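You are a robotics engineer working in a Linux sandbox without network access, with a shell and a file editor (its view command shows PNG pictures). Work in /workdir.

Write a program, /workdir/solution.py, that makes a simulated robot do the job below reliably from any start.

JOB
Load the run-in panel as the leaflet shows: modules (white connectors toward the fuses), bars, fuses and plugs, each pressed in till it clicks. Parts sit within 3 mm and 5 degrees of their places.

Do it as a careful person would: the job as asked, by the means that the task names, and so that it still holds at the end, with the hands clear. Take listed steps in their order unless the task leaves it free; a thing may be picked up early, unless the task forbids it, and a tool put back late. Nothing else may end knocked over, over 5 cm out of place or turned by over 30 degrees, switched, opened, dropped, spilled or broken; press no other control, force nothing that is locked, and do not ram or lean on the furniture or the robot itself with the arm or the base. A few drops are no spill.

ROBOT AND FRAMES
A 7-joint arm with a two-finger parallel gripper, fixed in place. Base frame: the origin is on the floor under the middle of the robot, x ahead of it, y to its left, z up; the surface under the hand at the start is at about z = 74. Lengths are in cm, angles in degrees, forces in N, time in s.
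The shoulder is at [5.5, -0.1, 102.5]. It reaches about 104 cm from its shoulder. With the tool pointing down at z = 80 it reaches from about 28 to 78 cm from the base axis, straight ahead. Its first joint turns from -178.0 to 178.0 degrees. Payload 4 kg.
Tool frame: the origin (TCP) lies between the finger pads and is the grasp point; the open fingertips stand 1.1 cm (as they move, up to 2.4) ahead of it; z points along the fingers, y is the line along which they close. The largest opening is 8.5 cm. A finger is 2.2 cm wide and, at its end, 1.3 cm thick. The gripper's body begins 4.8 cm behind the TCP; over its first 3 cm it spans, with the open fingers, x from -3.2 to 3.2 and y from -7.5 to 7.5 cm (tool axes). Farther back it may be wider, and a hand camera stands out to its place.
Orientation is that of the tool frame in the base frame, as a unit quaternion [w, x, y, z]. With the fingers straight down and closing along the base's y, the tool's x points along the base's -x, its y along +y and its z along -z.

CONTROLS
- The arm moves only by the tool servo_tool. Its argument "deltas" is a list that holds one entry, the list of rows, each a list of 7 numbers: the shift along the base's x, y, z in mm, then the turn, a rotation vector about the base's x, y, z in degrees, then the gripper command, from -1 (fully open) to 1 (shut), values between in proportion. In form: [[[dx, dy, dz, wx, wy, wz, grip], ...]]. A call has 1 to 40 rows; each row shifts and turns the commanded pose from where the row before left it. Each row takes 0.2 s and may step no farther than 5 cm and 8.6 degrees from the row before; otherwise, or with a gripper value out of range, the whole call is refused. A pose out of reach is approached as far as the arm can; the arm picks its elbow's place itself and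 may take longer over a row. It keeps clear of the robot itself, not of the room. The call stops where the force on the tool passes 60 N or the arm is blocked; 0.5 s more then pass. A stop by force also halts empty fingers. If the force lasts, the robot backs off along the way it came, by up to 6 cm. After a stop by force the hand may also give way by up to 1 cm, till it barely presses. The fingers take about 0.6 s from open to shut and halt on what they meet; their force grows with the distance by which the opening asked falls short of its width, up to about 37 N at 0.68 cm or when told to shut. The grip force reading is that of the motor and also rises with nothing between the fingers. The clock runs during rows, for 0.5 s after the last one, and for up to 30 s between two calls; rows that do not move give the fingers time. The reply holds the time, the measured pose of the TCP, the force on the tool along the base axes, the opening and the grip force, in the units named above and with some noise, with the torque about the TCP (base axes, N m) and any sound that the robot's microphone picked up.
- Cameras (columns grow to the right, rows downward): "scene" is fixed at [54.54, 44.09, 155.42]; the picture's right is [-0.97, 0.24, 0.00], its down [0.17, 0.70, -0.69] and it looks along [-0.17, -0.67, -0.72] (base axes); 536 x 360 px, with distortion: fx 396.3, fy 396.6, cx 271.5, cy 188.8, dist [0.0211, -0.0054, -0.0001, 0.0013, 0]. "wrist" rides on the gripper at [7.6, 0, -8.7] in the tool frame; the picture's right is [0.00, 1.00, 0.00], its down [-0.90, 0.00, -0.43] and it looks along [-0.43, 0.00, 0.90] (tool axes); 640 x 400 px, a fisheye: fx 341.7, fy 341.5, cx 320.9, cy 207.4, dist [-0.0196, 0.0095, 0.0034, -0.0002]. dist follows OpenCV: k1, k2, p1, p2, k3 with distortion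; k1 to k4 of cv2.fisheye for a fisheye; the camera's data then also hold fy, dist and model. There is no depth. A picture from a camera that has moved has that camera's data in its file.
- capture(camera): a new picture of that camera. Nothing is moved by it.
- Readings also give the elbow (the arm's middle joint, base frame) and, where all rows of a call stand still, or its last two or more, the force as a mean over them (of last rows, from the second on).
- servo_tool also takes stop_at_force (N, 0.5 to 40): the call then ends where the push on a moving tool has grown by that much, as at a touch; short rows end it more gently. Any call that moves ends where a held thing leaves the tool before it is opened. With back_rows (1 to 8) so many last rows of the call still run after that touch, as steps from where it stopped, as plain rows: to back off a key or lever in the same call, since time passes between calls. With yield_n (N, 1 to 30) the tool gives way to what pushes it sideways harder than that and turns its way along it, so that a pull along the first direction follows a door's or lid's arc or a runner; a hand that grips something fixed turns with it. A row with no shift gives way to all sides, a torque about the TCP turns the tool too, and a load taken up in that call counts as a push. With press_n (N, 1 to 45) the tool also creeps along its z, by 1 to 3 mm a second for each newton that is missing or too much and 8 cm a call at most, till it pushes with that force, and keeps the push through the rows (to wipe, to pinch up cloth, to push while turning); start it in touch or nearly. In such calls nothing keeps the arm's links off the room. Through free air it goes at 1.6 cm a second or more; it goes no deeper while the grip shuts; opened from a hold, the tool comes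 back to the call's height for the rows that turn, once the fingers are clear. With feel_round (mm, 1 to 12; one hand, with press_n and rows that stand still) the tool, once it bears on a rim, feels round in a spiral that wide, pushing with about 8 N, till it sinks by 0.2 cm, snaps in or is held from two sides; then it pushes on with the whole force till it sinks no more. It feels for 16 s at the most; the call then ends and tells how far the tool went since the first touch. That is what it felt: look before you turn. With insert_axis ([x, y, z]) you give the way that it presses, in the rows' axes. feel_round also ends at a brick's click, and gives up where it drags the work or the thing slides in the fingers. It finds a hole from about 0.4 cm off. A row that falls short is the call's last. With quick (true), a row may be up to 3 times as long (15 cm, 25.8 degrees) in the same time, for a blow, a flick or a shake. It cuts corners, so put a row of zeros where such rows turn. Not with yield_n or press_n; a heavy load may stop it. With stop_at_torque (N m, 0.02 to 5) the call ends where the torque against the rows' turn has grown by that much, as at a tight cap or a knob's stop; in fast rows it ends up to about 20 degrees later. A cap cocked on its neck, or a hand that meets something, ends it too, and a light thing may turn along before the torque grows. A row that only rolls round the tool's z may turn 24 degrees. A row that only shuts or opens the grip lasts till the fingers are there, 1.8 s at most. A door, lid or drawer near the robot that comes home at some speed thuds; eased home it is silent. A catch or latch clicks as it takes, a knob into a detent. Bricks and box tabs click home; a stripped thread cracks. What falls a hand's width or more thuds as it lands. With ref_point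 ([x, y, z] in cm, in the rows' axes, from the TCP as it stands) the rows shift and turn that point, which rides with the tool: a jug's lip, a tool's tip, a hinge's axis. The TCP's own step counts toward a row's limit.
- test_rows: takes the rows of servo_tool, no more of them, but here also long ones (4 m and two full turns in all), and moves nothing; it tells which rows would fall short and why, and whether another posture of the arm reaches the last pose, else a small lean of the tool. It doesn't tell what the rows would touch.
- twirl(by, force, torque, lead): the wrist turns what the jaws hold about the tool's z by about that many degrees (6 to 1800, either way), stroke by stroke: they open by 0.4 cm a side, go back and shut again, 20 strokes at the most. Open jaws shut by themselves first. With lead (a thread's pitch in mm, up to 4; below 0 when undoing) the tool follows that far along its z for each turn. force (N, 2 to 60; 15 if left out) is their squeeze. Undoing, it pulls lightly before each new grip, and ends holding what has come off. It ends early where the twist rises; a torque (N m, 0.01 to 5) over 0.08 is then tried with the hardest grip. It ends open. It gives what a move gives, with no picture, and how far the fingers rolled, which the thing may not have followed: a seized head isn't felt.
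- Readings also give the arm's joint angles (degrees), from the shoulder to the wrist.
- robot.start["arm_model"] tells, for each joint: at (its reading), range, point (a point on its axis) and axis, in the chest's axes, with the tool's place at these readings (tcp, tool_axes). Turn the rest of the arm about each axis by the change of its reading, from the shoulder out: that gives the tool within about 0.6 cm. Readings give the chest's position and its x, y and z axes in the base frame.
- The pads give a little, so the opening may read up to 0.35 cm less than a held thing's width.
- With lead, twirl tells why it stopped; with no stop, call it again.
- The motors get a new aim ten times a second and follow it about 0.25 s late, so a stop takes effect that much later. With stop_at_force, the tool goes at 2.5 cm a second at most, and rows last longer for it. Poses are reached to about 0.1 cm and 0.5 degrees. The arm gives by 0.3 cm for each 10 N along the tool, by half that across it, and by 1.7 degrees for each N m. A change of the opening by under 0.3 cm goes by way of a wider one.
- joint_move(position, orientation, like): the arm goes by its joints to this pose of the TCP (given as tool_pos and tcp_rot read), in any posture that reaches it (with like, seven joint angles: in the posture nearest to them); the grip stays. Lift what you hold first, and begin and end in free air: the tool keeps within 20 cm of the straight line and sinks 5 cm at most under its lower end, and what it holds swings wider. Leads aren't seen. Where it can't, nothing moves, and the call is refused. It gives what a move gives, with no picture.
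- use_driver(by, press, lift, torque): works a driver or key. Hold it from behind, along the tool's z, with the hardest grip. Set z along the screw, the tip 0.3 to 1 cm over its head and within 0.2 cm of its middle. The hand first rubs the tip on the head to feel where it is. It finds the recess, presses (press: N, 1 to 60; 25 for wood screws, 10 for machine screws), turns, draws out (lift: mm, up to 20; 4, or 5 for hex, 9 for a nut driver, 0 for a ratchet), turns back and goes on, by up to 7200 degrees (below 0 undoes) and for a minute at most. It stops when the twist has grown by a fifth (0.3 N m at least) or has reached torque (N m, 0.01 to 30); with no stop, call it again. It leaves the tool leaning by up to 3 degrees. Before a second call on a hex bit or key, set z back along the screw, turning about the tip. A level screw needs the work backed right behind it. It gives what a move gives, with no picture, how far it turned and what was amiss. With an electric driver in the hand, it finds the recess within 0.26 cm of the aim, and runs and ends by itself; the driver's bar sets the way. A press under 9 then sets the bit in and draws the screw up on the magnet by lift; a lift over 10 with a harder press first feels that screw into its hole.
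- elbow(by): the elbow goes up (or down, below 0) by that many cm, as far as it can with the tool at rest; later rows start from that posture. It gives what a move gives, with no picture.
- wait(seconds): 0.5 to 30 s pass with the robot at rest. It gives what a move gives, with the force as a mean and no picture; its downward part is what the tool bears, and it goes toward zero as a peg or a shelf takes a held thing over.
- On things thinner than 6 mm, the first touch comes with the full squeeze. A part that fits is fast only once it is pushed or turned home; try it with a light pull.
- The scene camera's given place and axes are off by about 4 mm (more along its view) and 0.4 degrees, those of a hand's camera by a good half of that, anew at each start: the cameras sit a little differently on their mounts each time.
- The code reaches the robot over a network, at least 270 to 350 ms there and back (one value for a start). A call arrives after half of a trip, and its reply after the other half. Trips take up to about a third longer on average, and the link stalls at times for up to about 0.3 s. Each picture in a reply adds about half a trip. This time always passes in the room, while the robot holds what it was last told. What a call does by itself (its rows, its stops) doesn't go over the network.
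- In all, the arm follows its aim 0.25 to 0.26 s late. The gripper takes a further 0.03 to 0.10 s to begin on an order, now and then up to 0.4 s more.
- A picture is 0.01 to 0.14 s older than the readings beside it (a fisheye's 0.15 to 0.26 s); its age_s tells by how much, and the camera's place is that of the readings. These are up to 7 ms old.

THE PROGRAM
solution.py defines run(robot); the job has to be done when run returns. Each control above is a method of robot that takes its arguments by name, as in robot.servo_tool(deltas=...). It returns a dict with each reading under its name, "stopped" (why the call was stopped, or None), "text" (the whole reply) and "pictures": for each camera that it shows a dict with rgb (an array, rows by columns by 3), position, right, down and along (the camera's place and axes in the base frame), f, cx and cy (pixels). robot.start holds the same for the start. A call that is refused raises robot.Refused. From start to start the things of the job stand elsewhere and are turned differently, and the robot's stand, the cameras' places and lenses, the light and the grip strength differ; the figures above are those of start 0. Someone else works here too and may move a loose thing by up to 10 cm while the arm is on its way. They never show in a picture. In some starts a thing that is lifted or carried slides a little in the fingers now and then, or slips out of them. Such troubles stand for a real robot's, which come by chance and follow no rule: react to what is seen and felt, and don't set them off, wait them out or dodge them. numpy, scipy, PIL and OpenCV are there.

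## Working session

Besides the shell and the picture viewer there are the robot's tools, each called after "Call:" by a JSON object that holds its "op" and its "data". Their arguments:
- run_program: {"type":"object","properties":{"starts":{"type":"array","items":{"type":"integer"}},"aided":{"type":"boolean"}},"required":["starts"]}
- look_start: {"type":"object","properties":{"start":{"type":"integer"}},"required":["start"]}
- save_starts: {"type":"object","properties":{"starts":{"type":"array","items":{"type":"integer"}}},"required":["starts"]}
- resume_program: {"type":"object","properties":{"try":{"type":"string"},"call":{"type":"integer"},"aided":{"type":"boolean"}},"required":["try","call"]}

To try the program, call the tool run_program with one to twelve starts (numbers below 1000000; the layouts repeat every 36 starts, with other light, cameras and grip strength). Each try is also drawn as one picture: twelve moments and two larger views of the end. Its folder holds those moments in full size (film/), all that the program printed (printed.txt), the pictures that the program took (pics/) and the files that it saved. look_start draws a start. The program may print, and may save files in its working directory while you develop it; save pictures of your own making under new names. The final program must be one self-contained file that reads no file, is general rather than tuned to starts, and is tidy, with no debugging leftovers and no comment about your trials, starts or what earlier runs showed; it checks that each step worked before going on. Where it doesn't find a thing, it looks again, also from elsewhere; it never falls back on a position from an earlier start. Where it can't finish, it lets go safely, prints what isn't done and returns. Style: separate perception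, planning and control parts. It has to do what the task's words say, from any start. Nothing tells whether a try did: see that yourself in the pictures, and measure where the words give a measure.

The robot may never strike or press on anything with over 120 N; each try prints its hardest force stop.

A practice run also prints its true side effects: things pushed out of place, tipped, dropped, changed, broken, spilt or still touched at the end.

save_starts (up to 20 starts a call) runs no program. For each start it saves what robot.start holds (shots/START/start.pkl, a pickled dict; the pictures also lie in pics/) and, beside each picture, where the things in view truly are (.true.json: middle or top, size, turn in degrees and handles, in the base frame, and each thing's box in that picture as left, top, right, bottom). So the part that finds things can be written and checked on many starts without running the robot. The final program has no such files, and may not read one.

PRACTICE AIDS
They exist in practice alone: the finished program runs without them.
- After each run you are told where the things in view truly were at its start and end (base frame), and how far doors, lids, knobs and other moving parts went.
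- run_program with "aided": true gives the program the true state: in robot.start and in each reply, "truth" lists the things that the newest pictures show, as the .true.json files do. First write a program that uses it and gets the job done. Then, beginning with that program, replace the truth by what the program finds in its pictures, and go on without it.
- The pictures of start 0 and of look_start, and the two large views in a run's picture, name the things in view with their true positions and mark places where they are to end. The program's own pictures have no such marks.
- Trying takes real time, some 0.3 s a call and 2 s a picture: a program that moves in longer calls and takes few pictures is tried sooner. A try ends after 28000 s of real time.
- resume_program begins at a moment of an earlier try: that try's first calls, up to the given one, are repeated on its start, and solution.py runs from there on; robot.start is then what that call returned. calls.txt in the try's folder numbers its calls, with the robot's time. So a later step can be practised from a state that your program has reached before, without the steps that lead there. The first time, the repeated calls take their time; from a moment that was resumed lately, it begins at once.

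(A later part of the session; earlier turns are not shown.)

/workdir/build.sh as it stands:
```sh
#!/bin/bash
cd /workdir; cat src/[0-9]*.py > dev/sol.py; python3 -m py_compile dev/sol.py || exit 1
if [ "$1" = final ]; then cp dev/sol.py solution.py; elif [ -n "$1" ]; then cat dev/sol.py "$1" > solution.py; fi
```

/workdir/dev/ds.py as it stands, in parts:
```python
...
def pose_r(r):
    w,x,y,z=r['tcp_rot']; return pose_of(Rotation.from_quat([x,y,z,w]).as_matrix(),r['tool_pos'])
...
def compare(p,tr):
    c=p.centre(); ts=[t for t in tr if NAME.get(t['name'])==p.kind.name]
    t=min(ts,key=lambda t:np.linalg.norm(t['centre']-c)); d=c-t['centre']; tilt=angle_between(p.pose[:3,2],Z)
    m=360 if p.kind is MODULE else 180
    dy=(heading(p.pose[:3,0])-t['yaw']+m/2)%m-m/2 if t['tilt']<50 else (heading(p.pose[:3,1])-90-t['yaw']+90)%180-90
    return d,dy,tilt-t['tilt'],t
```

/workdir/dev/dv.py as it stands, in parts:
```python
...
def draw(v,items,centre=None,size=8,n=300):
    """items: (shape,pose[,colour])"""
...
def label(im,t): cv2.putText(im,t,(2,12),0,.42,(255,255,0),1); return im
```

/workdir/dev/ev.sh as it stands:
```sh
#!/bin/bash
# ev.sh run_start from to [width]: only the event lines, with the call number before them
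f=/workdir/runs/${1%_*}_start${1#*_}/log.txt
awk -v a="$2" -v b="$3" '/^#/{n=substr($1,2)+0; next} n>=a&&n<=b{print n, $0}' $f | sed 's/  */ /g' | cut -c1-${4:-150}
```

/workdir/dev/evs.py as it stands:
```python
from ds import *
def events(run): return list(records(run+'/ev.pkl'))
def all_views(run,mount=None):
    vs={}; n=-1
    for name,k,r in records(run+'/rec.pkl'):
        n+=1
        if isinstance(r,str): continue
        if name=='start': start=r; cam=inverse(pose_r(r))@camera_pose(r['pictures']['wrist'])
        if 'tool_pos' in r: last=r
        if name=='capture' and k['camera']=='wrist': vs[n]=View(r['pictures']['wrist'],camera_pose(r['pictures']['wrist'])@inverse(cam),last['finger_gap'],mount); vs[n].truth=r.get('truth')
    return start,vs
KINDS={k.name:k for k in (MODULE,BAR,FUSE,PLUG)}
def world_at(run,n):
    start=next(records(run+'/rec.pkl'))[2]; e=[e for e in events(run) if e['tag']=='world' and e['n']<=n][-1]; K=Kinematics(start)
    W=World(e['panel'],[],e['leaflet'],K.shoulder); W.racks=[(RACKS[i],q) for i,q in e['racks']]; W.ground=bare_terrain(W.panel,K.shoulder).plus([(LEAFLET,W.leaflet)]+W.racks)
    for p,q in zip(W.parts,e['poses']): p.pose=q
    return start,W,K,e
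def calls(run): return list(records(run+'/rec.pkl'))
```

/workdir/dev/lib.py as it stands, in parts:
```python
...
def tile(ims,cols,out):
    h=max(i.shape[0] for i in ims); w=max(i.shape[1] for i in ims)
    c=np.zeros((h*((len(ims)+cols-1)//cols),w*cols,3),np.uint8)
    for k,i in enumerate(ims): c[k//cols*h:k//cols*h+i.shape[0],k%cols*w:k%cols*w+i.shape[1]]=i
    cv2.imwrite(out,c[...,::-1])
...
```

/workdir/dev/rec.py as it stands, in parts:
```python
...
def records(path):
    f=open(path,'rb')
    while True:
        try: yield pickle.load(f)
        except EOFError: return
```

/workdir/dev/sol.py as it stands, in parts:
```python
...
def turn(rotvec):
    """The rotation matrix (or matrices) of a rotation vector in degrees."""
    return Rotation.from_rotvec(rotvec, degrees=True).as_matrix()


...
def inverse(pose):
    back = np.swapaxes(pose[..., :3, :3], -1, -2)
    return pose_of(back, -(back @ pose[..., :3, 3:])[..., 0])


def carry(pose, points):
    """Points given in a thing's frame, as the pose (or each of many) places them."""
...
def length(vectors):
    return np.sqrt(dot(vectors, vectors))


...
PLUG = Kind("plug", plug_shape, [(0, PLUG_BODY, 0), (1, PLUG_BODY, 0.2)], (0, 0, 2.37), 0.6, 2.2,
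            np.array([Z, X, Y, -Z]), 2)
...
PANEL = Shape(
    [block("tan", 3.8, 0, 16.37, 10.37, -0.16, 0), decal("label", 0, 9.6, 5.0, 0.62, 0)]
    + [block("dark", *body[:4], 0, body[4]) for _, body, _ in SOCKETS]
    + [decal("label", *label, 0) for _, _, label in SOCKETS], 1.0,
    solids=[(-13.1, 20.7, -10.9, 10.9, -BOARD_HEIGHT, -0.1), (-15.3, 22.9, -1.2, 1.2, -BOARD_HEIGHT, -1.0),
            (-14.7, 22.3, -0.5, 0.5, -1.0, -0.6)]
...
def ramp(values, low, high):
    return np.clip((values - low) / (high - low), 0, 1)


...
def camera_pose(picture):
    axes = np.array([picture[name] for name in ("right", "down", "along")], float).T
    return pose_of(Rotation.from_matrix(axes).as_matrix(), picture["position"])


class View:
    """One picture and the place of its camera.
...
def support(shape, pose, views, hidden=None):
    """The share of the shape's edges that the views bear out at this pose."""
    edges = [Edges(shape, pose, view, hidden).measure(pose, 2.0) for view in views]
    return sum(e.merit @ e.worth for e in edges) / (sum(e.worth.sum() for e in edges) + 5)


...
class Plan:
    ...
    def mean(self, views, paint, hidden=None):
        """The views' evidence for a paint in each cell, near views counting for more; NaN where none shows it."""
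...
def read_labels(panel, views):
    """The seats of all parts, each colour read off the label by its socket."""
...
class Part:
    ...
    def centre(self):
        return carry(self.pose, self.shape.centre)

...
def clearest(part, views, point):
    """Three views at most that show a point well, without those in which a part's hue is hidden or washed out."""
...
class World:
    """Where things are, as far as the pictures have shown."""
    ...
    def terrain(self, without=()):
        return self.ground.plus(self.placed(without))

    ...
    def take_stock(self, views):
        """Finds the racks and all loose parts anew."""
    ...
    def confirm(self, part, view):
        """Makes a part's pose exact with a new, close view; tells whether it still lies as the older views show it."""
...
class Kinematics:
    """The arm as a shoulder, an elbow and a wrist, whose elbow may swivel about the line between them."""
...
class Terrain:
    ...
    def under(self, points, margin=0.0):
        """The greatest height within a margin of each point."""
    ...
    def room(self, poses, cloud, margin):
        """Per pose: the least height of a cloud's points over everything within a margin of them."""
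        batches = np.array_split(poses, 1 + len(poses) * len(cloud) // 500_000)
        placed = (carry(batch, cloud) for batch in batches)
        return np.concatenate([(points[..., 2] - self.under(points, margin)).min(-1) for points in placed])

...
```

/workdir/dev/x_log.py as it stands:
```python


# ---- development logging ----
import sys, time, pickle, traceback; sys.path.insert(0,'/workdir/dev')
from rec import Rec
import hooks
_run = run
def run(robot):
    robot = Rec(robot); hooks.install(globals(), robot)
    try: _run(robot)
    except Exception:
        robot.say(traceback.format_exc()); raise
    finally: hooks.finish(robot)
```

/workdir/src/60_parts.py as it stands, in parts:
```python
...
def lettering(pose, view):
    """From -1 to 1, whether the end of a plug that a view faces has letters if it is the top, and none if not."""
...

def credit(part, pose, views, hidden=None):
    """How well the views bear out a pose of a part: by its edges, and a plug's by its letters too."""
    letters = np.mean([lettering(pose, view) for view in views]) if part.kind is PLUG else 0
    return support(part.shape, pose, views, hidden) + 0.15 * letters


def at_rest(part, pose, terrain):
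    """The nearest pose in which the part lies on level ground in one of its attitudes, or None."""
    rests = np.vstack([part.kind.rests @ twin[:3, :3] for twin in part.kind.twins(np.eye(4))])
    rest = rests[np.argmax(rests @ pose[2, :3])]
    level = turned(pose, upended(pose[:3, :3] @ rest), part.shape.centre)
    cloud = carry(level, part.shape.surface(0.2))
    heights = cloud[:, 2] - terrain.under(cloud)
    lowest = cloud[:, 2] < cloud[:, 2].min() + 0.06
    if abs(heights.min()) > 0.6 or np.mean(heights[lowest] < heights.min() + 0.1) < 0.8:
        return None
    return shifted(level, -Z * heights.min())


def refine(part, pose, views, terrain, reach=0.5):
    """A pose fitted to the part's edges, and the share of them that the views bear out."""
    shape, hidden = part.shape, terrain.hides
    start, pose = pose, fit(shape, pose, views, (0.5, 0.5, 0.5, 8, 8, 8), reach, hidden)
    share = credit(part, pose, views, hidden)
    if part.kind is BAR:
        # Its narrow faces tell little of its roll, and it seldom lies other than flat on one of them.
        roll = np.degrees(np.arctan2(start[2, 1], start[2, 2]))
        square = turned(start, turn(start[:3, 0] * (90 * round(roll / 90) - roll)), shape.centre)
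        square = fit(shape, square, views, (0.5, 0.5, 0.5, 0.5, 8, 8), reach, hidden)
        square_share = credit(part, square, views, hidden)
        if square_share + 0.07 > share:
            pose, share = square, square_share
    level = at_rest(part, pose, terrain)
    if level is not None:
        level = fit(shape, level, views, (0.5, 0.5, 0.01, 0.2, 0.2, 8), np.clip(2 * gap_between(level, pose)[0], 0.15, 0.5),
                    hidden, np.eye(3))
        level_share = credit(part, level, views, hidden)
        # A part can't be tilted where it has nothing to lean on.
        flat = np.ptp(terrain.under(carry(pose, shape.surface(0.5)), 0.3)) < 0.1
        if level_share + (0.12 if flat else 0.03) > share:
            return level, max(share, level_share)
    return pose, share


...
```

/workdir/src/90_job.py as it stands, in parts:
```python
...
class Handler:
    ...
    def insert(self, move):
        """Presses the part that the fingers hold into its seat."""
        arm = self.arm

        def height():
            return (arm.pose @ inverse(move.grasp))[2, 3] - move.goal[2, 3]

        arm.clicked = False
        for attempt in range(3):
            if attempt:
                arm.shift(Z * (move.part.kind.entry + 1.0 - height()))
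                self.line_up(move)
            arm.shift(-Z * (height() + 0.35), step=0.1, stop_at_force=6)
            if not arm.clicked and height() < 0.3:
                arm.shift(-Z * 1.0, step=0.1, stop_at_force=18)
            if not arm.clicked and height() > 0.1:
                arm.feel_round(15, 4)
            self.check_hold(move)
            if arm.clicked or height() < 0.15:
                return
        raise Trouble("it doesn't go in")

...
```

View /workdir/v/a.png

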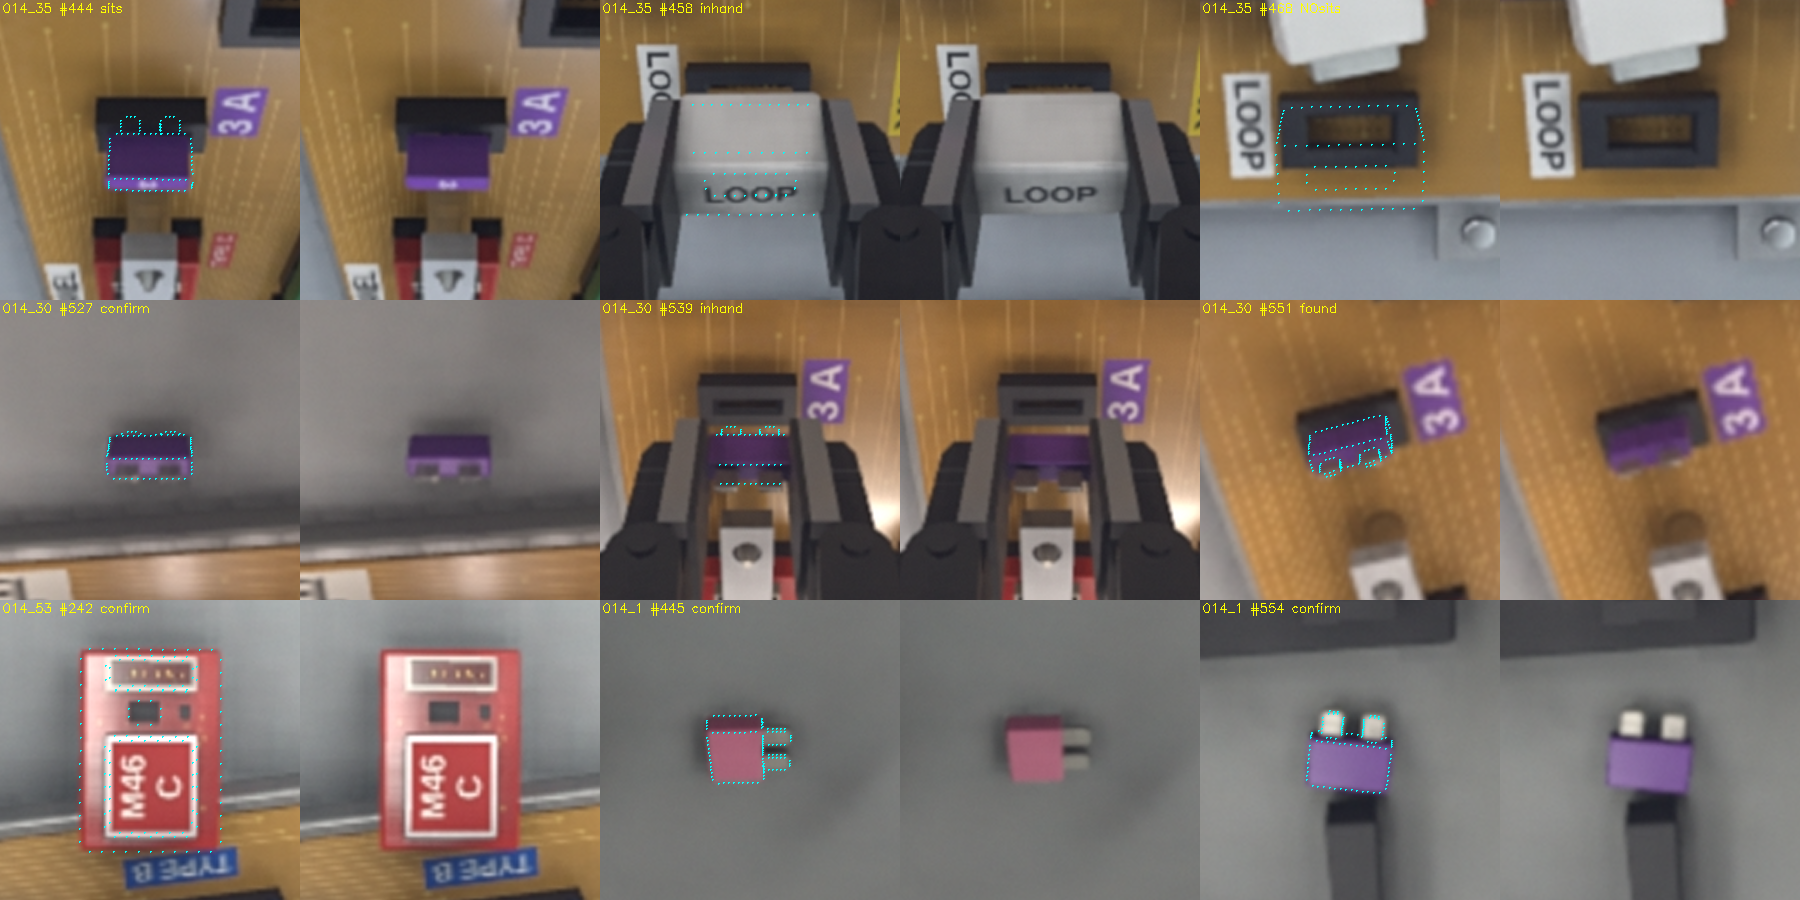

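```bash
cd /workdir; cat > dev/t42.py <<'E'
"""re-run confirm for events: run:n"""
from evs import *
ims=[]
for a in sys.argv[1:]:
    r,ns=a.split(':'); run=glob.glob(f'runs/{r.split("_")[0]}_start{r.split("_")[1]}')[0]; ev=[e for e in events(run) if e['tag']!='world' and e['n']]; _,vs=all_views(run,ev[0]['mount'])
    for n in map(int,ns.split(',')):
        e=[e for e in ev if e['n']<=n][-1]; st,W,K,w=world_at(run,e['n']-1)
        p=min((p for p in W.parts if p.colour==e['colour'] and p.pose is not None),key=lambda p:length(p.pose[:3,3]-e['pose'][:3,3])); prior=p.pose
        f=[x for x in ev if x['tag']=='found' and x['n']<e['n'] and x['colour']==p.colour and length(x['pose'][:3,3]-prior[:3,3])<1]
        old=[v for k,v in vs.items() if (abs(k-f[-1]['n'])<5 and k<e['n'] if f else k<=37)]
        p.views=clearest(p,old,p.centre())[:2]; use=[vs[e['n']]]+p.views
        ok=W.confirm(p,vs[e['n']]); T=W.terrain([p])
        for tag,q in (('prior',prior),('old',e['pose']),('new',p.pose)):
            print(r,n,tag,ok,'up',q[2,:3].round(2),'room',T.room(q[None],p.shape.outline,0).round(2),'share',[round(support(p.shape,q,[v],T.hides),2) for v in use])
        ims+=[label(draw(v,[(p.shape,e['pose'],(255,0,0)),(p.shape,p.pose)],size=5+p.shape.radius,n=280),f'{r} {n}') for v in use]; ims+=[ims[-1]*0]*(3-len(use))
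tile(ims,6,'v/a.png')
E
OMP_NUM_THREADS=1 python3 dev/t42.py 014_35:447 014_30:527 014_1:554 014_7:545
```

```text
014_35 447 prior True up [-0.22 -0.03  0.97] room [-0.5] share [np.float64(0.19), np.float64(0.39), np.float64(0.26)]
014_35 447 old True up [-0.24 -0.02  0.97] room [-0.23] share [np.float64(0.39), np.float64(0.34), np.float64(0.31)]
014_35 447 new True up [-0.  0.  1.] room [-0.] share [np.float64(0.59), np.float64(0.38), np.float64(0.4)]
014_30 527 prior True up [0.01 0.01 1.  ] room [-0.68] share [np.float64(0.38), np.float64(0.65), np.float64(0.59)]
014_30 527 old True up [ 0.01 -0.    1.  ] room [-0.56] share [np.float64(0.54), np.float64(0.59), np.float64(0.6)]
014_30 527 new True up [ 0.01 -0.    1.  ] room [-0.56] share [np.float64(0.54), np.float64(0.59), np.float64(0.6)]
014_1 554 prior True up [ 0.99 -0.08 -0.09] room [-0.57] share [np.float64(0.55), np.float64(0.23), np.float64(0.3)]
014_1 554 old True up [ 1.   -0.03 -0.09] room [-0.53] share [np.float64(0.58), np.float64(0.29), np.float64(0.27)]
014_1 554 new True up [ 1.  0. -0.] room [0.] share [np.float64(0.54), np.float64(0.55), np.float64(0.4)]
014_7 545 prior False up [ 1. -0.  0.] room [-0.] share [np.float64(0.0), np.float64(0.1), np.float64(0.13)]
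014_7 545 old False up [0. 0. 1.] room [1.17] share [np.float64(0.47), np.float64(0.0), np.float64(0.03)]
014_7 545 new False up [ 1. -0.  0.] room [-0.] share [np.float64(0.0), np.float64(0.1), np.float64(0.13)]
```

View /workdir/v/a.png

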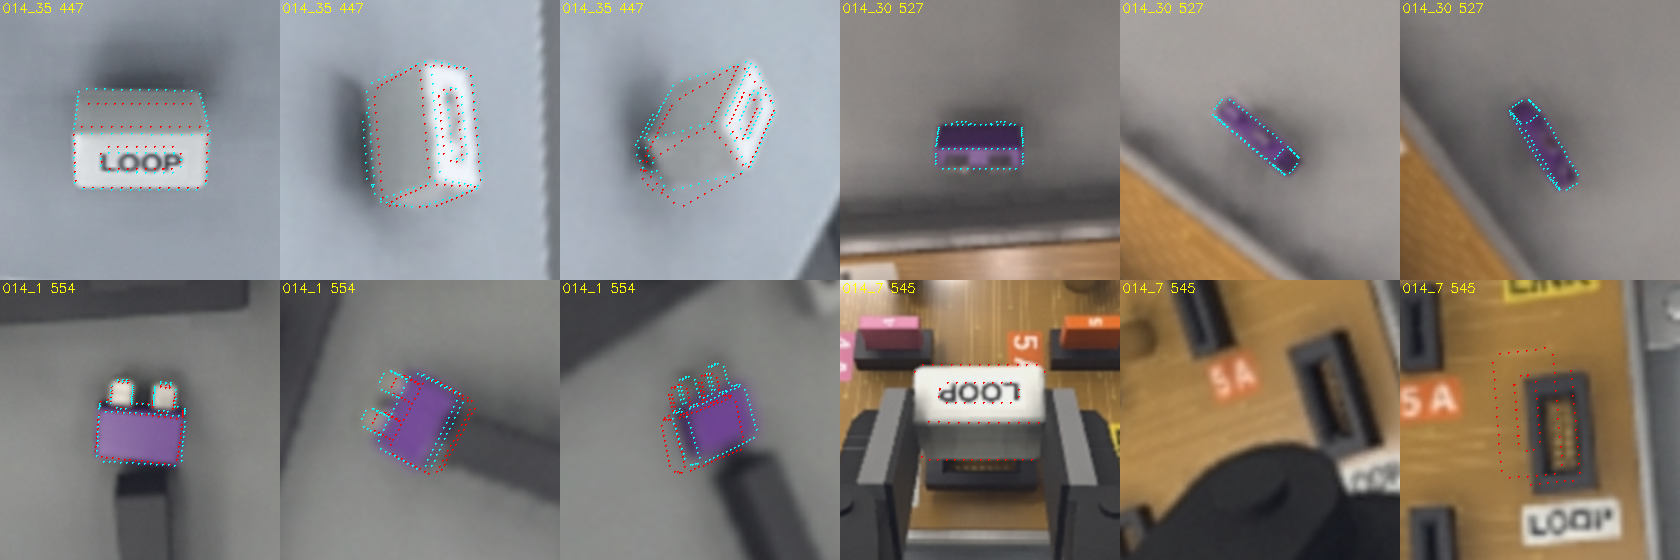

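```bash
cd /workdir; python3 - <<'E'
p='src/60_parts.py'; s=open(p).read()
a=s.index('def credit('); b=s.index('def at_rest')
s=s[:a]+'''def credit(part, pose, views, terrain=None):
    """How well the views bear out a pose of a part: by its edges, a plug's by its letters too; less if it is sunk."""
    shape = part.shape
    letters = np.mean([lettering(pose, view) for view in views]) if part.kind is PLUG else 0
    if terrain is None:
        return support(shape, pose, views) + 0.15 * letters
    around = carry(pose, shape.centre) + (shape.radius + 0.5) * turn(Z * np.arange(0, 360, 30)[:, None])[:, 0]
    points = carry(pose, shape.outline)
    sunk = terrain.under(np.vstack([around, points])).min() - points[:, 2].min()
    return support(shape, pose, views, terrain.hides) + 0.15 * letters - 0.2 * ramp(sunk, 0.15, 0.55)


'''+s[b:]
s=s.replace("credit(part, pose, views, hidden)","credit(part, pose, views, terrain)").replace("credit(part, square, views, hidden)","credit(part, square, views, terrain)").replace("credit(part, level, views, hidden)","credit(part, level, views, terrain)")
s=s.replace("if abs(heights.min()) > 0.6 or","if not -1.0 < heights.min() < 0.6 or")
open(p,'w').write(s)
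p='src/90_job.py'; s=open(p).read()
s=s.replace('''        def height():
            return (arm.pose @ inverse(move.grasp))[2, 3] - move.goal[2, 3]
''','''        def offset():
            return (arm.pose @ inverse(move.grasp) - move.goal)[:3, 3]

        def height():
            return offset()[2]
''')
s=s.replace("if arm.clicked or height() < 0.15:","if arm.clicked or height() < 0.15 and length(offset()) < 0.45:")
open(p,'w').write(s)
E
./build.sh; OMP_NUM_THREADS=1 python3 dev/t42.py 014_35:447 014_30:527 014_1:554 | grep new; cat dev/t9.py | head -30; cat dev/t10.py | head -30
```

```text
014_35 447 new True up [-0.  0.  1.] room [-0.] share [np.float64(0.59), np.float64(0.38), np.float64(0.4)]
014_30 527 new True up [ 0.  0. -1.] room [0.] share [np.float64(0.63), np.float64(0.41), np.float64(0.4)]
014_1 554 new True up [ 1.  0. -0.] room [0.] share [np.float64(0.54), np.float64(0.55), np.float64(0.4)]
from ds import *
ims=[]
for s in (0,1,2,3,4,5):
    st,W,vs,tr=world(s); pl=Plan(W.bench,BENCH_X,(BENCH_Y[0],40),.25); pl.points[...,2]=W.ground.under(pl.points)+2.6
    v=np.where(W._taken(pl.points,'white'),-1,pl.mean(vs,'white',hider(W.fixtures[1:2])))
    ims.append(np.repeat(np.uint8((np.nan_to_num(v)+1)*127).T[::-1,:,None],3,2))
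tile(ims,3,'v/a.png')
from ds import *
import sol
s=int(sys.argv[1]); col=sys.argv[2]
st,W,vs,tr=world(s)
got=[p.centre() for p in W.parts if p.pose is not None and p.kind is MODULE]
for t in tr:
    if t['name']=='plug-in module' and min(length(g-t['centre']) for g in got)>0.5: print(t['centre'],t['yaw'],t['tilt'],carry(inverse(W.panel),t['centre'])); c=np.array(t['centre'])
p=Part(MODULE,col)
plan=Plan(W.bench,BENCH_X,(BENCH_Y[0],40),.25); plan.points[...,2]=W.ground.under(plan.points)+1
val=plan.mean(vs,col,behind(LEAFLET,W.leaflet))
ims=[label(draw(v,[],c,8,250),str(s)) for v in sharpest(vs,c,3)]
m=np.uint8(np.nan_to_num(val,nan=-1)*127+128).T[::-1]
ims.append(cv2.cvtColor(cv2.resize(m,(250,250)),cv2.COLOR_GRAY2RGB))
tile(ims,4,f'v/l{s}.png')
```

```bash
cd /workdir; cat > dev/t43.py <<'E'
"""first survey search again, against the truth: runs..."""
from evs import *
for r in sys.argv[1:]:
    run=glob.glob(f'runs/{r.split("_")[0]}_start{r.split("_")[1]}')[0]; ev=events(run); e=[x for x in ev if x['tag']=='world'][0]; M=[x for x in ev if x['tag']!='world'][0]['mount']
    vs=[]; truth={}
    for n,(name,k,x) in enumerate(records(run+'/rec.pkl')):
        if n>e['n']: break
        if isinstance(x,str): continue
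        if name=='start': cam=inverse(pose_r(x))@camera_pose(x['pictures']['wrist']); st=x
        if name=='capture': vs.append(View(x['pictures']['wrist'],camera_pose(x['pictures']['wrist'])@inverse(cam),8.5,M))
        for t in x.get('truth') or []: truth[(t['name'],tuple(t['centre']))]=t
    W=World(e['panel'],read_labels(e['panel'],vs[:6]),e['leaflet'],Kinematics(st).shoulder,support(PANEL,e['panel'],vs[:6])); t=time.time(); W.take_stock(vs); o=f'{r} {time.time()-t:.0f}s racks {len(W.racks)}'
    for p,old in zip(W.parts,e['poses']):
        if p.pose is None: o+=f' | LOST {p.name}'; continue
        if p.colour=='white':
            if old is None or length(carry(old,p.shape.centre)-p.centre())>.4: o+=f' | white {carry(inverse(W.panel),p.centre()).round(1)} was {None if old is None else carry(inverse(W.panel)@old,p.shape.centre).round(1)}'
            continue
        d,dy,dt,tt=compare(p,list(truth.values()))
        if length(d)>.4 or abs(dt)>12 or (abs(dy)>10 and tt['tilt']<50): o+=f' | {p.name} {d.round(1)} y{dy:.0f} t{dt:.0f}'
    print(o,flush=True)
E
export OMP_NUM_THREADS=1; python3 dev/t43.py 014_1 014_11 014_27 014_28 014_29 013_31 013_32 012_4 > /tmp/a.txt 2>&1 & python3 dev/t43.py 014_30 014_35 014_53 014_7 013_33 013_34 012_25 012_26 > /tmp/b.txt 2>&1; wait; cat /tmp/a.txt /tmp/b.txt
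```

```text
014_1 33s racks 3
014_11 31s racks 3
014_27 27s racks 3 | LOST green module | LOST bar
014_28 32s racks 3
014_29 36s racks 3 | orange fuse [-0.5  0.7 -0. ] y0 t-0
013_31 35s racks 3
013_32 34s racks 3 | yellow plug [-0.4 -0.7  0.2] y-1 t146
012_4 35s racks 3 | bar [-0.4 -0.4 -0. ] y-69 t0
014_30 31s racks 3
014_35 25s racks 3 | white [ 35.  -13.9   0.1] was [ 35.  -14.2  -0.3]
014_53 25s racks 3
014_7 34s racks 3 | green module [-0.5 -0.2  0.3] y1 t3
013_33 24s racks 3
013_34 32s racks 3
012_25 34s racks 3
012_26 33s racks 3 | green module [-1.7 -2.   0.4] y-38 t14 | yellow plug [0.3 1.  0.9] y3 t13
```

```bash
cd /workdir; ./build.sh dev/x_log.py; cp -r src snap/src_06
```

```text
(no output)
```

Call:
{"op": "run_program", "data": {"starts": [11,27,36,38,39,41,44,45,46], "aided": true}}

```text
start 11: the program ran to its end; ended at 1147 s after 503 calls; force stops 0; side effects: none; picture: runs/015_start11/film.png
truly, at the start (base frame, cm): plug-in module middle [68.7, -14.1, 74.8], turned -34.0 degrees; plug-in module middle [42.3, -5.5, 74.8], turned 118.0 degrees; plug-in module middle [55.9, -14.9, 75.2], turned -65.0 degrees; plug-in module middle [74.7, 4.9, 74.8], turned -69.0 degrees; plug-in module middle [78.4, -6.1, 74.8], turned 8.0 degrees; plug-in module middle [45.6, 1.1, 74.8], turned -90.0 degrees; plug-in module middle [56.5, 11.9, 74.8], turned -115.0 degrees; plug-in module middle [64.4, -19.8, 74.8], turned 83.0 degrees; plug-in module middle [49.9, -12.6, 75.1], turned 49.0 degrees; hold-down bar middle [5.7, -40.6, 75.0], turned -135.0 degrees; hold-down bar middle [6.2, -47.7, 76.2], turned 44.0 degrees; hold-down bar middle [10.2, -71.3, 75.0], turned 147.0 degrees; fuse middle [33.3, -53.3, 74.3],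 turned -51.0 degrees; fuse middle [13.0, -27.7, 74.3], turned -133.0 degrees; fuse middle [40.2, -43.0, 74.3], turned -90.0 degrees; supply link middle [25.3, -59.3, 75.5], turned 121.0 degrees
truly, at the end (base frame, cm): plug-in module middle [38.7, -23.5, 76.5], turned -135.0 degrees; plug-in module middle [34.4, -27.9, 76.5], turned -135.0 degrees; plug-in module middle [47.8, -23.8, 76.5], turned -134.0 degrees; plug-in module middle [29.7, -23.2, 76.5], turned -135.0 degrees; plug-in module middle [38.5, -14.4, 76.5], turned -135.0 degrees; plug-in module middle [43.4, -28.1, 76.5], turned -135.0 degrees; plug-in module middle [39.0, -32.5, 76.5], turned -135.0 degrees; plug-in module middle [34.1, -18.8, 76.5], turned -135.0 degrees; plug-in module middle [43.1, -19.1, 76.5], turned -135.0 degrees; hold-down bar middle [38.7, -23.5, 78.4], turned 45.0 degrees; hold-down bar middle [43.4, -28.1, 78.4], turned 45.0 degrees; hold-down bar middle [34.1, -18.8, 78.4], turned 45.0 degrees; fuse middle [33.5, -38.1, 76.5], turned 45.0 degrees; fuse middle [28.8, -33.5, 76.5], turned 45.0 degrees; fuse middle [24.1, -28.8, 76.5], turned 45.0 degrees; supply link middle [28.5, -38.7, 77.1], turned -135.0 degrees
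green module: it slipped out of the fingers; trying again
The panel is loaded.

start 27: the program ran to its end; ended at 1167 s after 520 calls; force stops 0; side effects: none; picture: runs/015_start27/film.png
truly, at the start (base frame, cm): plug-in module middle [58.6, -4.9, 74.8], turned 18.0 degrees; plug-in module middle [53.0, 39.5, 74.8], turned 49.0 degrees; plug-in module middle [27.8, 27.2, 74.8], turned -75.0 degrees; plug-in module middle [31.8, 45.1, 74.8], turned -61.0 degrees; plug-in module middle [22.8, 14.7, 74.8], turned -104.0 degrees; plug-in module middle [51.7, -7.0, 75.3], turned 44.0 degrees; plug-in module middle [61.9, 36.1, 74.8], turned -120.0 degrees; plug-in module middle [59.4, 19.9, 74.8], turned 25.0 degrees; plug-in module middle [57.3, 6.7, 74.8], turned 16.0 degrees; hold-down bar middle [28.9, -40.0, 76.2], turned -91.0 degrees; hold-down bar middle [26.4, -14.8, 74.7], turned 90.0 degrees; hold-down bar middle [61.8, -30.9, 75.4], turned 165.0 degrees; fuse middle [38.9, -28.4, 74.3], turned 26.0 degrees; fuse middle [46.5, -33.7, 74.3], turned -75.0 degrees; fuse middle [42.8, -24.0, 74.3], turned -180.0 degrees; supply link middle [53.6, -45.2, 75.5], turned -164.0 degrees
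truly, at the end (base frame, cm): plug-in module middle [39.0, -5.4, 76.5], turned -90.0 degrees; plug-in module middle [45.6, 7.0, 76.5], turned -90.0 degrees; plug-in module middle [39.0, 0.8, 76.5], turned -90.0 degrees; plug-in module middle [45.6, 0.8, 76.5], turned -90.0 degrees; plug-in module middle [32.4, -5.4, 76.5], turned -90.0 degrees; plug-in module middle [32.4, 7.0, 76.5], turned -90.0 degrees; plug-in module middle [32.4, 0.8, 76.5], turned -90.0 degrees; plug-in module middle [45.6, -5.4, 76.5], turned -90.0 degrees; plug-in module middle [39.0, 7.0, 76.5], turned -90.0 degrees; hold-down bar middle [45.6, 0.8, 78.4], turned 90.0 degrees; hold-down bar middle [32.4, 0.8, 78.4], turned 90.0 degrees; hold-down bar middle [39.0, 0.8, 78.4], turned -90.0 degrees; fuse middle [45.6, -13.3, 76.4], turned 90.0 degrees; fuse middle [39.0, -13.3, 76.5], turned 90.0 degrees; fuse middle [32.4, -13.3, 76.5], turned 90.0 degrees; supply link middle [42.5, -17.3, 77.1], turned 90.0 degrees
The panel is loaded.

start 36: the program ran to its end; ended at 1197 s after 515 calls; force stops 0; side effects: none; picture: runs/015_start36/film.png
truly, at the start (base frame, cm): plug-in module middle [63.5, 1.7, 74.8], turned 66.0 degrees; plug-in module middle [53.4, 4.5, 74.8], turned 122.0 degrees; plug-in module middle [61.7, -39.7, 74.8], turned -64.0 degrees; plug-in module middle [68.7, -3.4, 74.8], turned -151.0 degrees; plug-in module middle [33.6, -14.1, 74.8], turned 80.0 degrees; plug-in module middle [49.5, -24.6, 74.8], turned -17.0 degrees; plug-in module middle [47.5, -4.7, 74.8], turned 65.0 degrees; plug-in module middle [21.5, -25.6, 74.8], turned 9.0 degrees; plug-in module middle [73.4, -25.2, 74.8], turned -37.0 degrees; hold-down bar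 middle [11.6, -54.2, 76.2], turned -137.0 degrees; hold-down bar middle [-2.5, -49.0, 75.0], turned 62.0 degrees; hold-down bar middle [21.3, -77.3, 75.0], turned -136.0 degrees; fuse middle [35.2, -55.0, 74.3], turned -14.0 degrees; fuse middle [41.0, -59.3, 74.3], turned 115.0 degrees; fuse middle [2.5, -54.1, 74.3], turned -84.0 degrees; supply link middle [23.0, -68.9, 75.5], turned -178.0 degrees
truly, at the end (base frame, cm): plug-in module middle [44.3, -34.4, 76.5], turned -135.0 degrees; plug-in module middle [30.8, -38.5, 76.5], turned -135.0 degrees; plug-in module middle [35.2, -34.1, 76.5], turned -135.0 degrees; plug-in module middle [39.9, -38.7, 76.5], turned -135.0 degrees; plug-in module middle [26.2, -33.8, 76.5], turned -135.0 degrees; plug-in module middle [34.9, -25.0, 76.5], turned -135.0 degrees; plug-in module middle [35.5, -43.1, 76.5], turned -135.0 degrees; plug-in module middle [30.5, -29.4, 76.5], turned -135.0 degrees; plug-in module middle [39.6, -29.7, 76.5], turned -135.0 degrees; hold-down bar middle [39.9, -38.7, 78.4], turned -135.0 degrees; hold-down bar middle [35.2, -34.1, 78.4], turned 45.0 degrees; hold-down bar middle [30.5, -29.4, 78.4], turned 45.0 degrees; fuse middle [29.9, -48.7, 76.5], turned 45.0 degrees; fuse middle [25.3, -44.1, 76.5], turned 45.0 degrees; fuse middle [20.6, -39.4, 76.5], turned 45.0 degrees; supply link middle [25.0, -49.4, 77.0], turned -135.0 degrees
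orange fuse: the fingers didn't close on it as they should; trying again
The panel is loaded.

start 38: the program ran to its end; ended at 1028 s after 449 calls; force stops 0; side effects: none; picture: runs/015_start38/film.png
truly, at the start (base frame, cm): plug-in module middle [77.2, -4.4, 74.8], turned -7.0 degrees; plug-in module middle [68.6, -32.0, 74.8], turned 125.0 degrees; plug-in module middle [49.4, -8.5, 74.8], turned -122.0 degrees; plug-in module middle [72.9, -21.1, 75.2], turned 114.0 degrees; plug-in module middle [63.9, -38.5, 74.8], turned -101.0 degrees; plug-in module middle [88.8, -19.1, 74.8], turned 81.0 degrees; plug-in module middle [41.4, -12.5, 74.8], turned -162.0 degrees; plug-in module middle [62.1, -3.3, 75.3], turned 119.0 degrees; plug-in module middle [36.1, -20.5, 74.8], turned -103.0 degrees; hold-down bar middle [15.8, -85.2, 75.0], turned -30.0 degrees; hold-down bar middle [10.3, -55.4, 76.2], turned -156.0 degrees; hold-down bar middle [33.9, -70.1, 75.0], turned 39.0 degrees; fuse middle [20.3, -63.3, 74.3], turned 177.0 degrees; fuse middle [44.2, -53.6, 74.3], turned 38.0 degrees; fuse middle [27.0, -26.8, 74.3], turned 58.0 degrees; supply link middle [9.1, -43.3, 75.5], turned 112.0 degrees
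truly, at the end (base frame, cm): plug-in module middle [42.3, -34.1, 76.5], turned -135.0 degrees; plug-in module middle [37.9, -38.5, 76.5], turned -135.0 degrees; plug-in module middle [51.3, -34.4, 76.5], turned -135.0 degrees; plug-in module middle [33.2, -33.8, 76.5], turned -135.0 degrees; plug-in module middle [47.0, -38.7, 76.5], turned -135.0 degrees; plug-in module middle [42.0, -25.0, 76.5], turned -135.0 degrees; plug-in module middle [42.6, -43.1, 76.5], turned -135.0 degrees; plug-in module middle [46.7, -29.7, 76.5], turned -135.0 degrees; plug-in module middle [37.6, -29.4, 76.5], turned -135.0 degrees; hold-down bar middle [37.6, -29.4, 78.4], turned -135.0 degrees; hold-down bar middle [47.0, -38.7, 78.4], turned 45.0 degrees; hold-down bar middle [42.3, -34.1, 78.4], turned -135.0 degrees; fuse middle [37.0, -48.8, 76.5], turned 45.0 degrees; fuse middle [32.3, -44.0, 76.4], turned 45.0 degrees; fuse middle [27.7, -39.4, 76.5], turned 45.0 degrees; supply link middle [32.1, -49.5, 77.0], turned 45.0 degrees
The panel is loaded.

start 39: the program ran to its end; ended at 1063 s after 485 calls; force stops 0; side effects: none; picture: runs/015_start39/film.png
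truly, at the start (base frame, cm): plug-in module middle [45.7, 4.2, 74.8], turned 146.0 degrees; plug-in module middle [40.9, -1.9, 74.8], turned 105.0 degrees; plug-in module middle [51.2, -20.8, 74.8], turned 56.0 degrees; plug-in module middle [74.5, -19.8, 74.8], turned 93.0 degrees; plug-in module middle [63.6, -20.1, 74.8], turned 58.0 degrees; plug-in module middle [41.3, -12.6, 75.4], turned 36.0 degrees; plug-in module middle [65.5, 7.4, 74.8], turned 50.0 degrees; plug-in module middle [68.9, -12.3, 74.8], turned 72.0 degrees; plug-in module middle [60.4, -27.5, 74.8], turned 97.0 degrees; hold-down bar middle [21.5, -69.9, 75.0], turned -156.0 degrees; hold-down bar middle [-5.4, -46.7, 75.0], turned 69.0 degrees; hold-down bar middle [10.1, -56.1, 76.2], turned -135.0 degrees; fuse middle [33.6, -54.6, 74.3], turned 124.0 degrees; fuse middle [9.4, -30.9, 74.3], turned 156.0 degrees; fuse middle [-7.3, -60.1, 74.3], turned -56.0 degrees; supply link middle [5.6, -74.1, 75.5], turned 152.0 degrees
truly, at the end (base frame, cm): plug-in module middle [44.3, -27.3, 76.5], turned -135.0 degrees; plug-in module middle [35.2, -27.0, 76.5], turned -135.0 degrees; plug-in module middle [30.8, -31.4, 76.5], turned -135.0 degrees; plug-in module middle [26.2, -26.7, 76.5], turned -135.0 degrees; plug-in module middle [39.9, -31.7, 76.5], turned -135.0 degrees; plug-in module middle [34.9, -18.0, 76.5], turned -135.0 degrees; plug-in module middle [35.5, -36.1, 76.5], turned -135.0 degrees; plug-in module middle [30.5, -22.3, 76.5], turned -135.0 degrees; plug-in module middle [39.6, -22.6, 76.5], turned -135.0 degrees; hold-down bar middle [30.5, -22.3, 78.4], turned -135.0 degrees; hold-down bar middle [35.2, -27.0, 78.4], turned 45.0 degrees; hold-down bar middle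 [39.9, -31.7, 78.4], turned -135.0 degrees; fuse middle [29.9, -41.7, 76.5], turned 45.0 degrees; fuse middle [25.3, -37.0, 76.5], turned 45.0 degrees; fuse middle [20.6, -32.3, 76.5], turned 45.0 degrees; supply link middle [25.0, -42.4, 77.0], turned 45.0 degrees
blue module: it slipped out of the fingers; trying again
The panel is loaded.

start 41: the program ran to its end; ended at 1664 s after 661 calls; force stops 0; side effects: none; picture: runs/015_start41/film.png
truly, at the start (base frame, cm): plug-in module middle [52.5, 23.3, 74.8], turned -59.0 degrees; plug-in module middle [46.2, 39.2, 75.2], turned -14.0 degrees; plug-in module middle [23.9, 20.7, 74.8], turned 79.0 degrees; plug-in module middle [32.5, 37.3, 74.8], turned 72.0 degrees; plug-in module middle [38.4, 35.4, 75.5], turned 104.0 degrees; plug-in module middle [56.5, 41.8, 74.8], turned -160.0 degrees; plug-in module middle [31.3, 63.2, 74.8], turned 20.0 degrees; plug-in module middle [23.8, 34.4, 74.8], turned 70.0 degrees; plug-in module middle [24.1, 57.0, 74.8], turned 31.0 degrees; hold-down bar middle [25.9, -22.7, 75.0], turned 94.0 degrees; hold-down bar middle [37.0, -17.5, 76.2], turned -90.0 degrees; hold-down bar middle [45.3, -23.5, 75.0], turned 95.0 degrees; fuse middle [62.7, -24.5, 74.3], turned -64.0 degrees; fuse middle [39.8, -26.8, 74.3], turned -156.0 degrees; fuse middle [21.9, 2.6, 74.3], turned -136.0 degrees; supply link middle [54.3, -0.7, 75.5], turned -84.0 degrees
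truly, at the end (base frame, cm): plug-in module middle [39.0, 20.8, 76.5], turned -90.0 degrees; plug-in module middle [39.0, 14.6, 76.5], turned -90.0 degrees; plug-in module middle [45.6, 27.0, 76.5], turned -90.0 degrees; plug-in module middle [32.4, 27.0, 76.5], turned -90.0 degrees; plug-in module middle [45.6, 20.8, 76.5], turned -90.0 degrees; plug-in module middle [32.4, 14.6, 76.5], turned -90.0 degrees; plug-in module middle [45.6, 14.6, 76.5], turned -90.0 degrees; plug-in module middle [39.0, 27.0, 76.5], turned -90.0 degrees; plug-in module middle [32.4, 20.8, 76.5], turned -90.0 degrees; hold-down bar middle [32.4, 20.8, 78.4], turned 90.0 degrees; hold-down bar middle [45.6, 20.8, 78.4], turned -90.0 degrees; hold-down bar middle [39.0, 20.8, 78.4], turned 90.0 degrees; fuse middle [45.5, 6.7, 76.5], turned 90.0 degrees; fuse middle [39.0, 6.7, 76.4], turned 90.0 degrees; fuse middle [32.3, 6.7, 76.5], turned 90.0 degrees; supply link middle [42.6, 2.7, 77.0], turned -90.0 degrees
red module: it slipped out of the fingers; trying again
red module: it slipped out of the fingers; trying again
white plug: there is no way to take it; trying again
The panel is loaded.

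start 44: the program ran to its end; ended at 1322 s after 536 calls; force stops 0; side effects: none; picture: runs/015_start44/film.png
truly, at the start (base frame, cm): plug-in module middle [83.6, 3.5, 74.8], turned 59.0 degrees; plug-in module middle [58.9, -17.2, 75.7], turned -11.0 degrees; plug-in module middle [70.8, 2.8, 75.7], turned 138.0 degrees; plug-in module middle [82.5, -23.3, 74.8], turned -151.0 degrees; plug-in module middle [76.7, 8.9, 74.8], turned -168.0 degrees; plug-in module middle [60.7, 4.5, 74.8], turned 137.0 degrees; plug-in module middle [53.9, -1.7, 74.8], turned -178.0 degrees; plug-in module middle [64.7, -31.6, 74.8], turned -86.0 degrees; plug-in module middle [42.7, -15.7, 75.3], turned 79.0 degrees; hold-down bar middle [15.8, -50.5, 76.2], turned -135.0 degrees; hold-down bar middle [25.8, -55.7, 75.9], turned 54.0 degrees; hold-down bar middle [26.6, -74.8, 75.0], turned 50.0 degrees; fuse middle [23.3, -50.2, 74.7], turned 67.0 degrees; fuse middle [47.5, -47.4, 74.3], turned 130.0 degrees; fuse middle [51.2, -53.9, 74.3], turned -168.0 degrees; supply link middle [8.2, -49.2, 75.5], turned 84.0 degrees
truly, at the end (base frame, cm): plug-in module middle [49.4, -27.0, 76.5], turned -135.0 degrees; plug-in module middle [45.0, -31.4, 76.5], turned -135.0 degrees; plug-in module middle [58.4, -27.3, 76.5], turned -135.0 degrees; plug-in module middle [40.3, -26.7, 76.5], turned -135.0 degrees; plug-in module middle [49.1, -18.0, 76.5], turned -135.0 degrees; plug-in module middle [54.0, -31.7, 76.5], turned -135.0 degrees; plug-in module middle [49.6, -36.1, 76.5], turned -135.0 degrees; plug-in module middle [53.7, -22.6, 76.5], turned -135.0 degrees; plug-in module middle [44.7, -22.4, 76.5], turned -135.0 degrees;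 hold-down bar middle [54.0, -31.7, 78.4], turned 45.0 degrees; hold-down bar middle [49.4, -27.0, 78.4], turned 45.0 degrees; hold-down bar middle [44.7, -22.4, 78.4], turned 45.0 degrees; fuse middle [44.1, -41.7, 76.5], turned 45.0 degrees; fuse middle [39.4, -37.0, 76.5], turned -135.0 degrees; fuse middle [34.7, -32.3, 76.5], turned 45.0 degrees; supply link middle [39.1, -42.4, 77.0], turned 45.0 degrees
The panel is loaded.

start 45: the program ran to its end; ended at 1440 s after 638 calls; force stops 0; side effects: none; picture: runs/015_start45/film.png
truly, at the start (base frame, cm): plug-in module middle [22.9, 42.7, 74.8], turned 105.0 degrees; plug-in module middle [57.1, 27.0, 74.8], turned -29.0 degrees; plug-in module middle [31.8, 30.6, 74.8], turned -1.0 degrees; plug-in module middle [37.8, 55.1, 75.2], turned -11.0 degrees; plug-in module middle [23.1, 30.2, 74.8], turned 38.0 degrees; plug-in module middle [62.2, 36.7, 74.8], turned 151.0 degrees; plug-in module middle [61.8, 46.6, 74.8], turned 154.0 degrees; plug-in module middle [30.8, 39.9, 75.0], turned -103.0 degrees; plug-in module middle [44.8, 51.0, 75.7], turned 171.0 degrees; hold-down bar middle [40.9, -43.3, 75.0], turned -108.0 degrees; hold-down bar middle [37.3, -26.8, 76.2], turned -100.0 degrees; hold-down bar middle [56.4, -18.0, 75.0], turned 91.0 degrees; fuse middle [47.7, -14.3, 74.7], turned 4.0 degrees; fuse middle [57.3, 20.5, 74.3], turned 88.0 degrees; fuse middle [59.4, -33.3, 74.3], turned 114.0 degrees; supply link middle [24.6, -12.4, 75.5], turned -102.0 degrees
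truly, at the end (base frame, cm): plug-in module middle [45.6, 22.0, 76.5], turned -90.0 degrees; plug-in module middle [39.0, 15.8, 76.5], turned -90.0 degrees; plug-in module middle [39.0, 9.6, 76.5], turned -90.0 degrees; plug-in module middle [32.4, 9.6, 76.5], turned -90.0 degrees; plug-in module middle [32.4, 22.0, 76.5], turned -90.0 degrees; plug-in module middle [45.6, 15.8, 76.5], turned -90.0 degrees; plug-in module middle [39.0, 22.0, 76.5], turned -90.0 degrees; plug-in module middle [32.4, 15.8, 76.5], turned -90.0 degrees; plug-in module middle [45.6, 9.6, 76.5], turned -90.0 degrees; hold-down bar middle [32.4, 15.8, 78.4], turned -90.0 degrees; hold-down bar middle [39.0, 15.8, 78.4], turned 90.0 degrees; hold-down bar middle [45.6, 15.8, 78.4], turned 90.0 degrees; fuse middle [45.7, 1.7, 76.5], turned 90.0 degrees; fuse middle [39.0, 1.7, 76.5], turned 90.0 degrees; fuse middle [32.4, 1.7, 76.5], turned 90.0 degrees; supply link middle [42.6, -2.3, 77.0], turned -90.0 degrees
green module: the hand couldn't get there; trying again
green module: it slipped out of the fingers; trying again
red module: it slipped out of the fingers; trying again
The panel is loaded.

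start 46: the program ran to its end; ended at 2242 s after 926 calls; force stops 0; side effects: none; picture: runs/015_start46/film.png
truly, at the start (base frame, cm): plug-in module middle [58.4, 14.3, 74.8], turned -115.0 degrees; plug-in module middle [32.4, -11.5, 75.1], turned 18.0 degrees; plug-in module middle [81.4, -17.6, 74.8], turned 30.0 degrees; plug-in module middle [48.8, -31.8, 75.2], turned 114.0 degrees; plug-in module middle [70.1, -18.7, 74.8], turned -167.0 degrees; plug-in module middle [52.8, -19.7, 75.2], turned 24.0 degrees; plug-in module middle [55.2, -11.7, 75.7], turned -42.0 degrees; plug-in module middle [55.5, -28.3, 74.8], turned -99.0 degrees; plug-in module middle [39.6, -1.0, 74.8], turned -9.0 degrees; hold-down bar middle [4.5, -48.4, 76.2], turned -130.0 degrees; hold-down bar middle [-2.0, -63.2, 75.9], turned 52.0 degrees; hold-down bar middle [36.1, -50.5, 75.0], turned -146.0 degrees; fuse middle [9.0, -37.4, 74.3], turned 65.0 degrees; fuse middle [11.1, -54.8, 74.3], turned 123.0 degrees; fuse middle [7.5, -68.9, 74.7], turned 45.0 degrees; supply link middle [22.5, -73.3, 75.5], turned 159.0 degrees
truly, at the end (base frame, cm): plug-in module middle [30.8, -31.4, 76.5], turned -135.0 degrees; plug-in module middle [44.3, -27.3, 76.5], turned -135.0 degrees; plug-in module middle [35.2, -27.0, 76.5], turned -135.0 degrees; plug-in module middle [26.2, -26.7, 76.5], turned -135.0 degrees; plug-in module middle [34.9, -18.0, 76.5], turned -135.0 degrees; plug-in module middle [39.9, -31.7, 76.5], turned -135.0 degrees; plug-in module middle [30.5, -22.3, 76.5], turned -135.0 degrees; plug-in module middle [35.5, -36.1, 76.5], turned -135.0 degrees; plug-in module middle [39.6, -22.6, 76.5], turned -135.0 degrees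; hold-down bar middle [39.9, -31.7, 78.4], turned 45.0 degrees; hold-down bar middle [30.5, -22.3, 78.4], turned -135.0 degrees; hold-down bar middle [35.2, -27.0, 78.4], turned -135.0 degrees; fuse middle [29.9, -41.6, 76.4], turned 45.0 degrees; fuse middle [25.2, -37.0, 76.5], turned 45.0 degrees; fuse middle [20.6, -32.3, 76.5], turned 45.0 degrees; supply link middle [25.0, -42.4, 77.0], turned -134.0 degrees
bar: it slipped out of the fingers; trying again
bar: the fingers didn't close on it as they should; trying again
bar: it has slid too far in the fingers; trying again
purple fuse: the fingers didn't close on it as they should; trying again
yellow plug: the fingers didn't close on it as they should; trying again
yellow plug: the fingers didn't close on it as they should; trying again
The panel is loaded.
```

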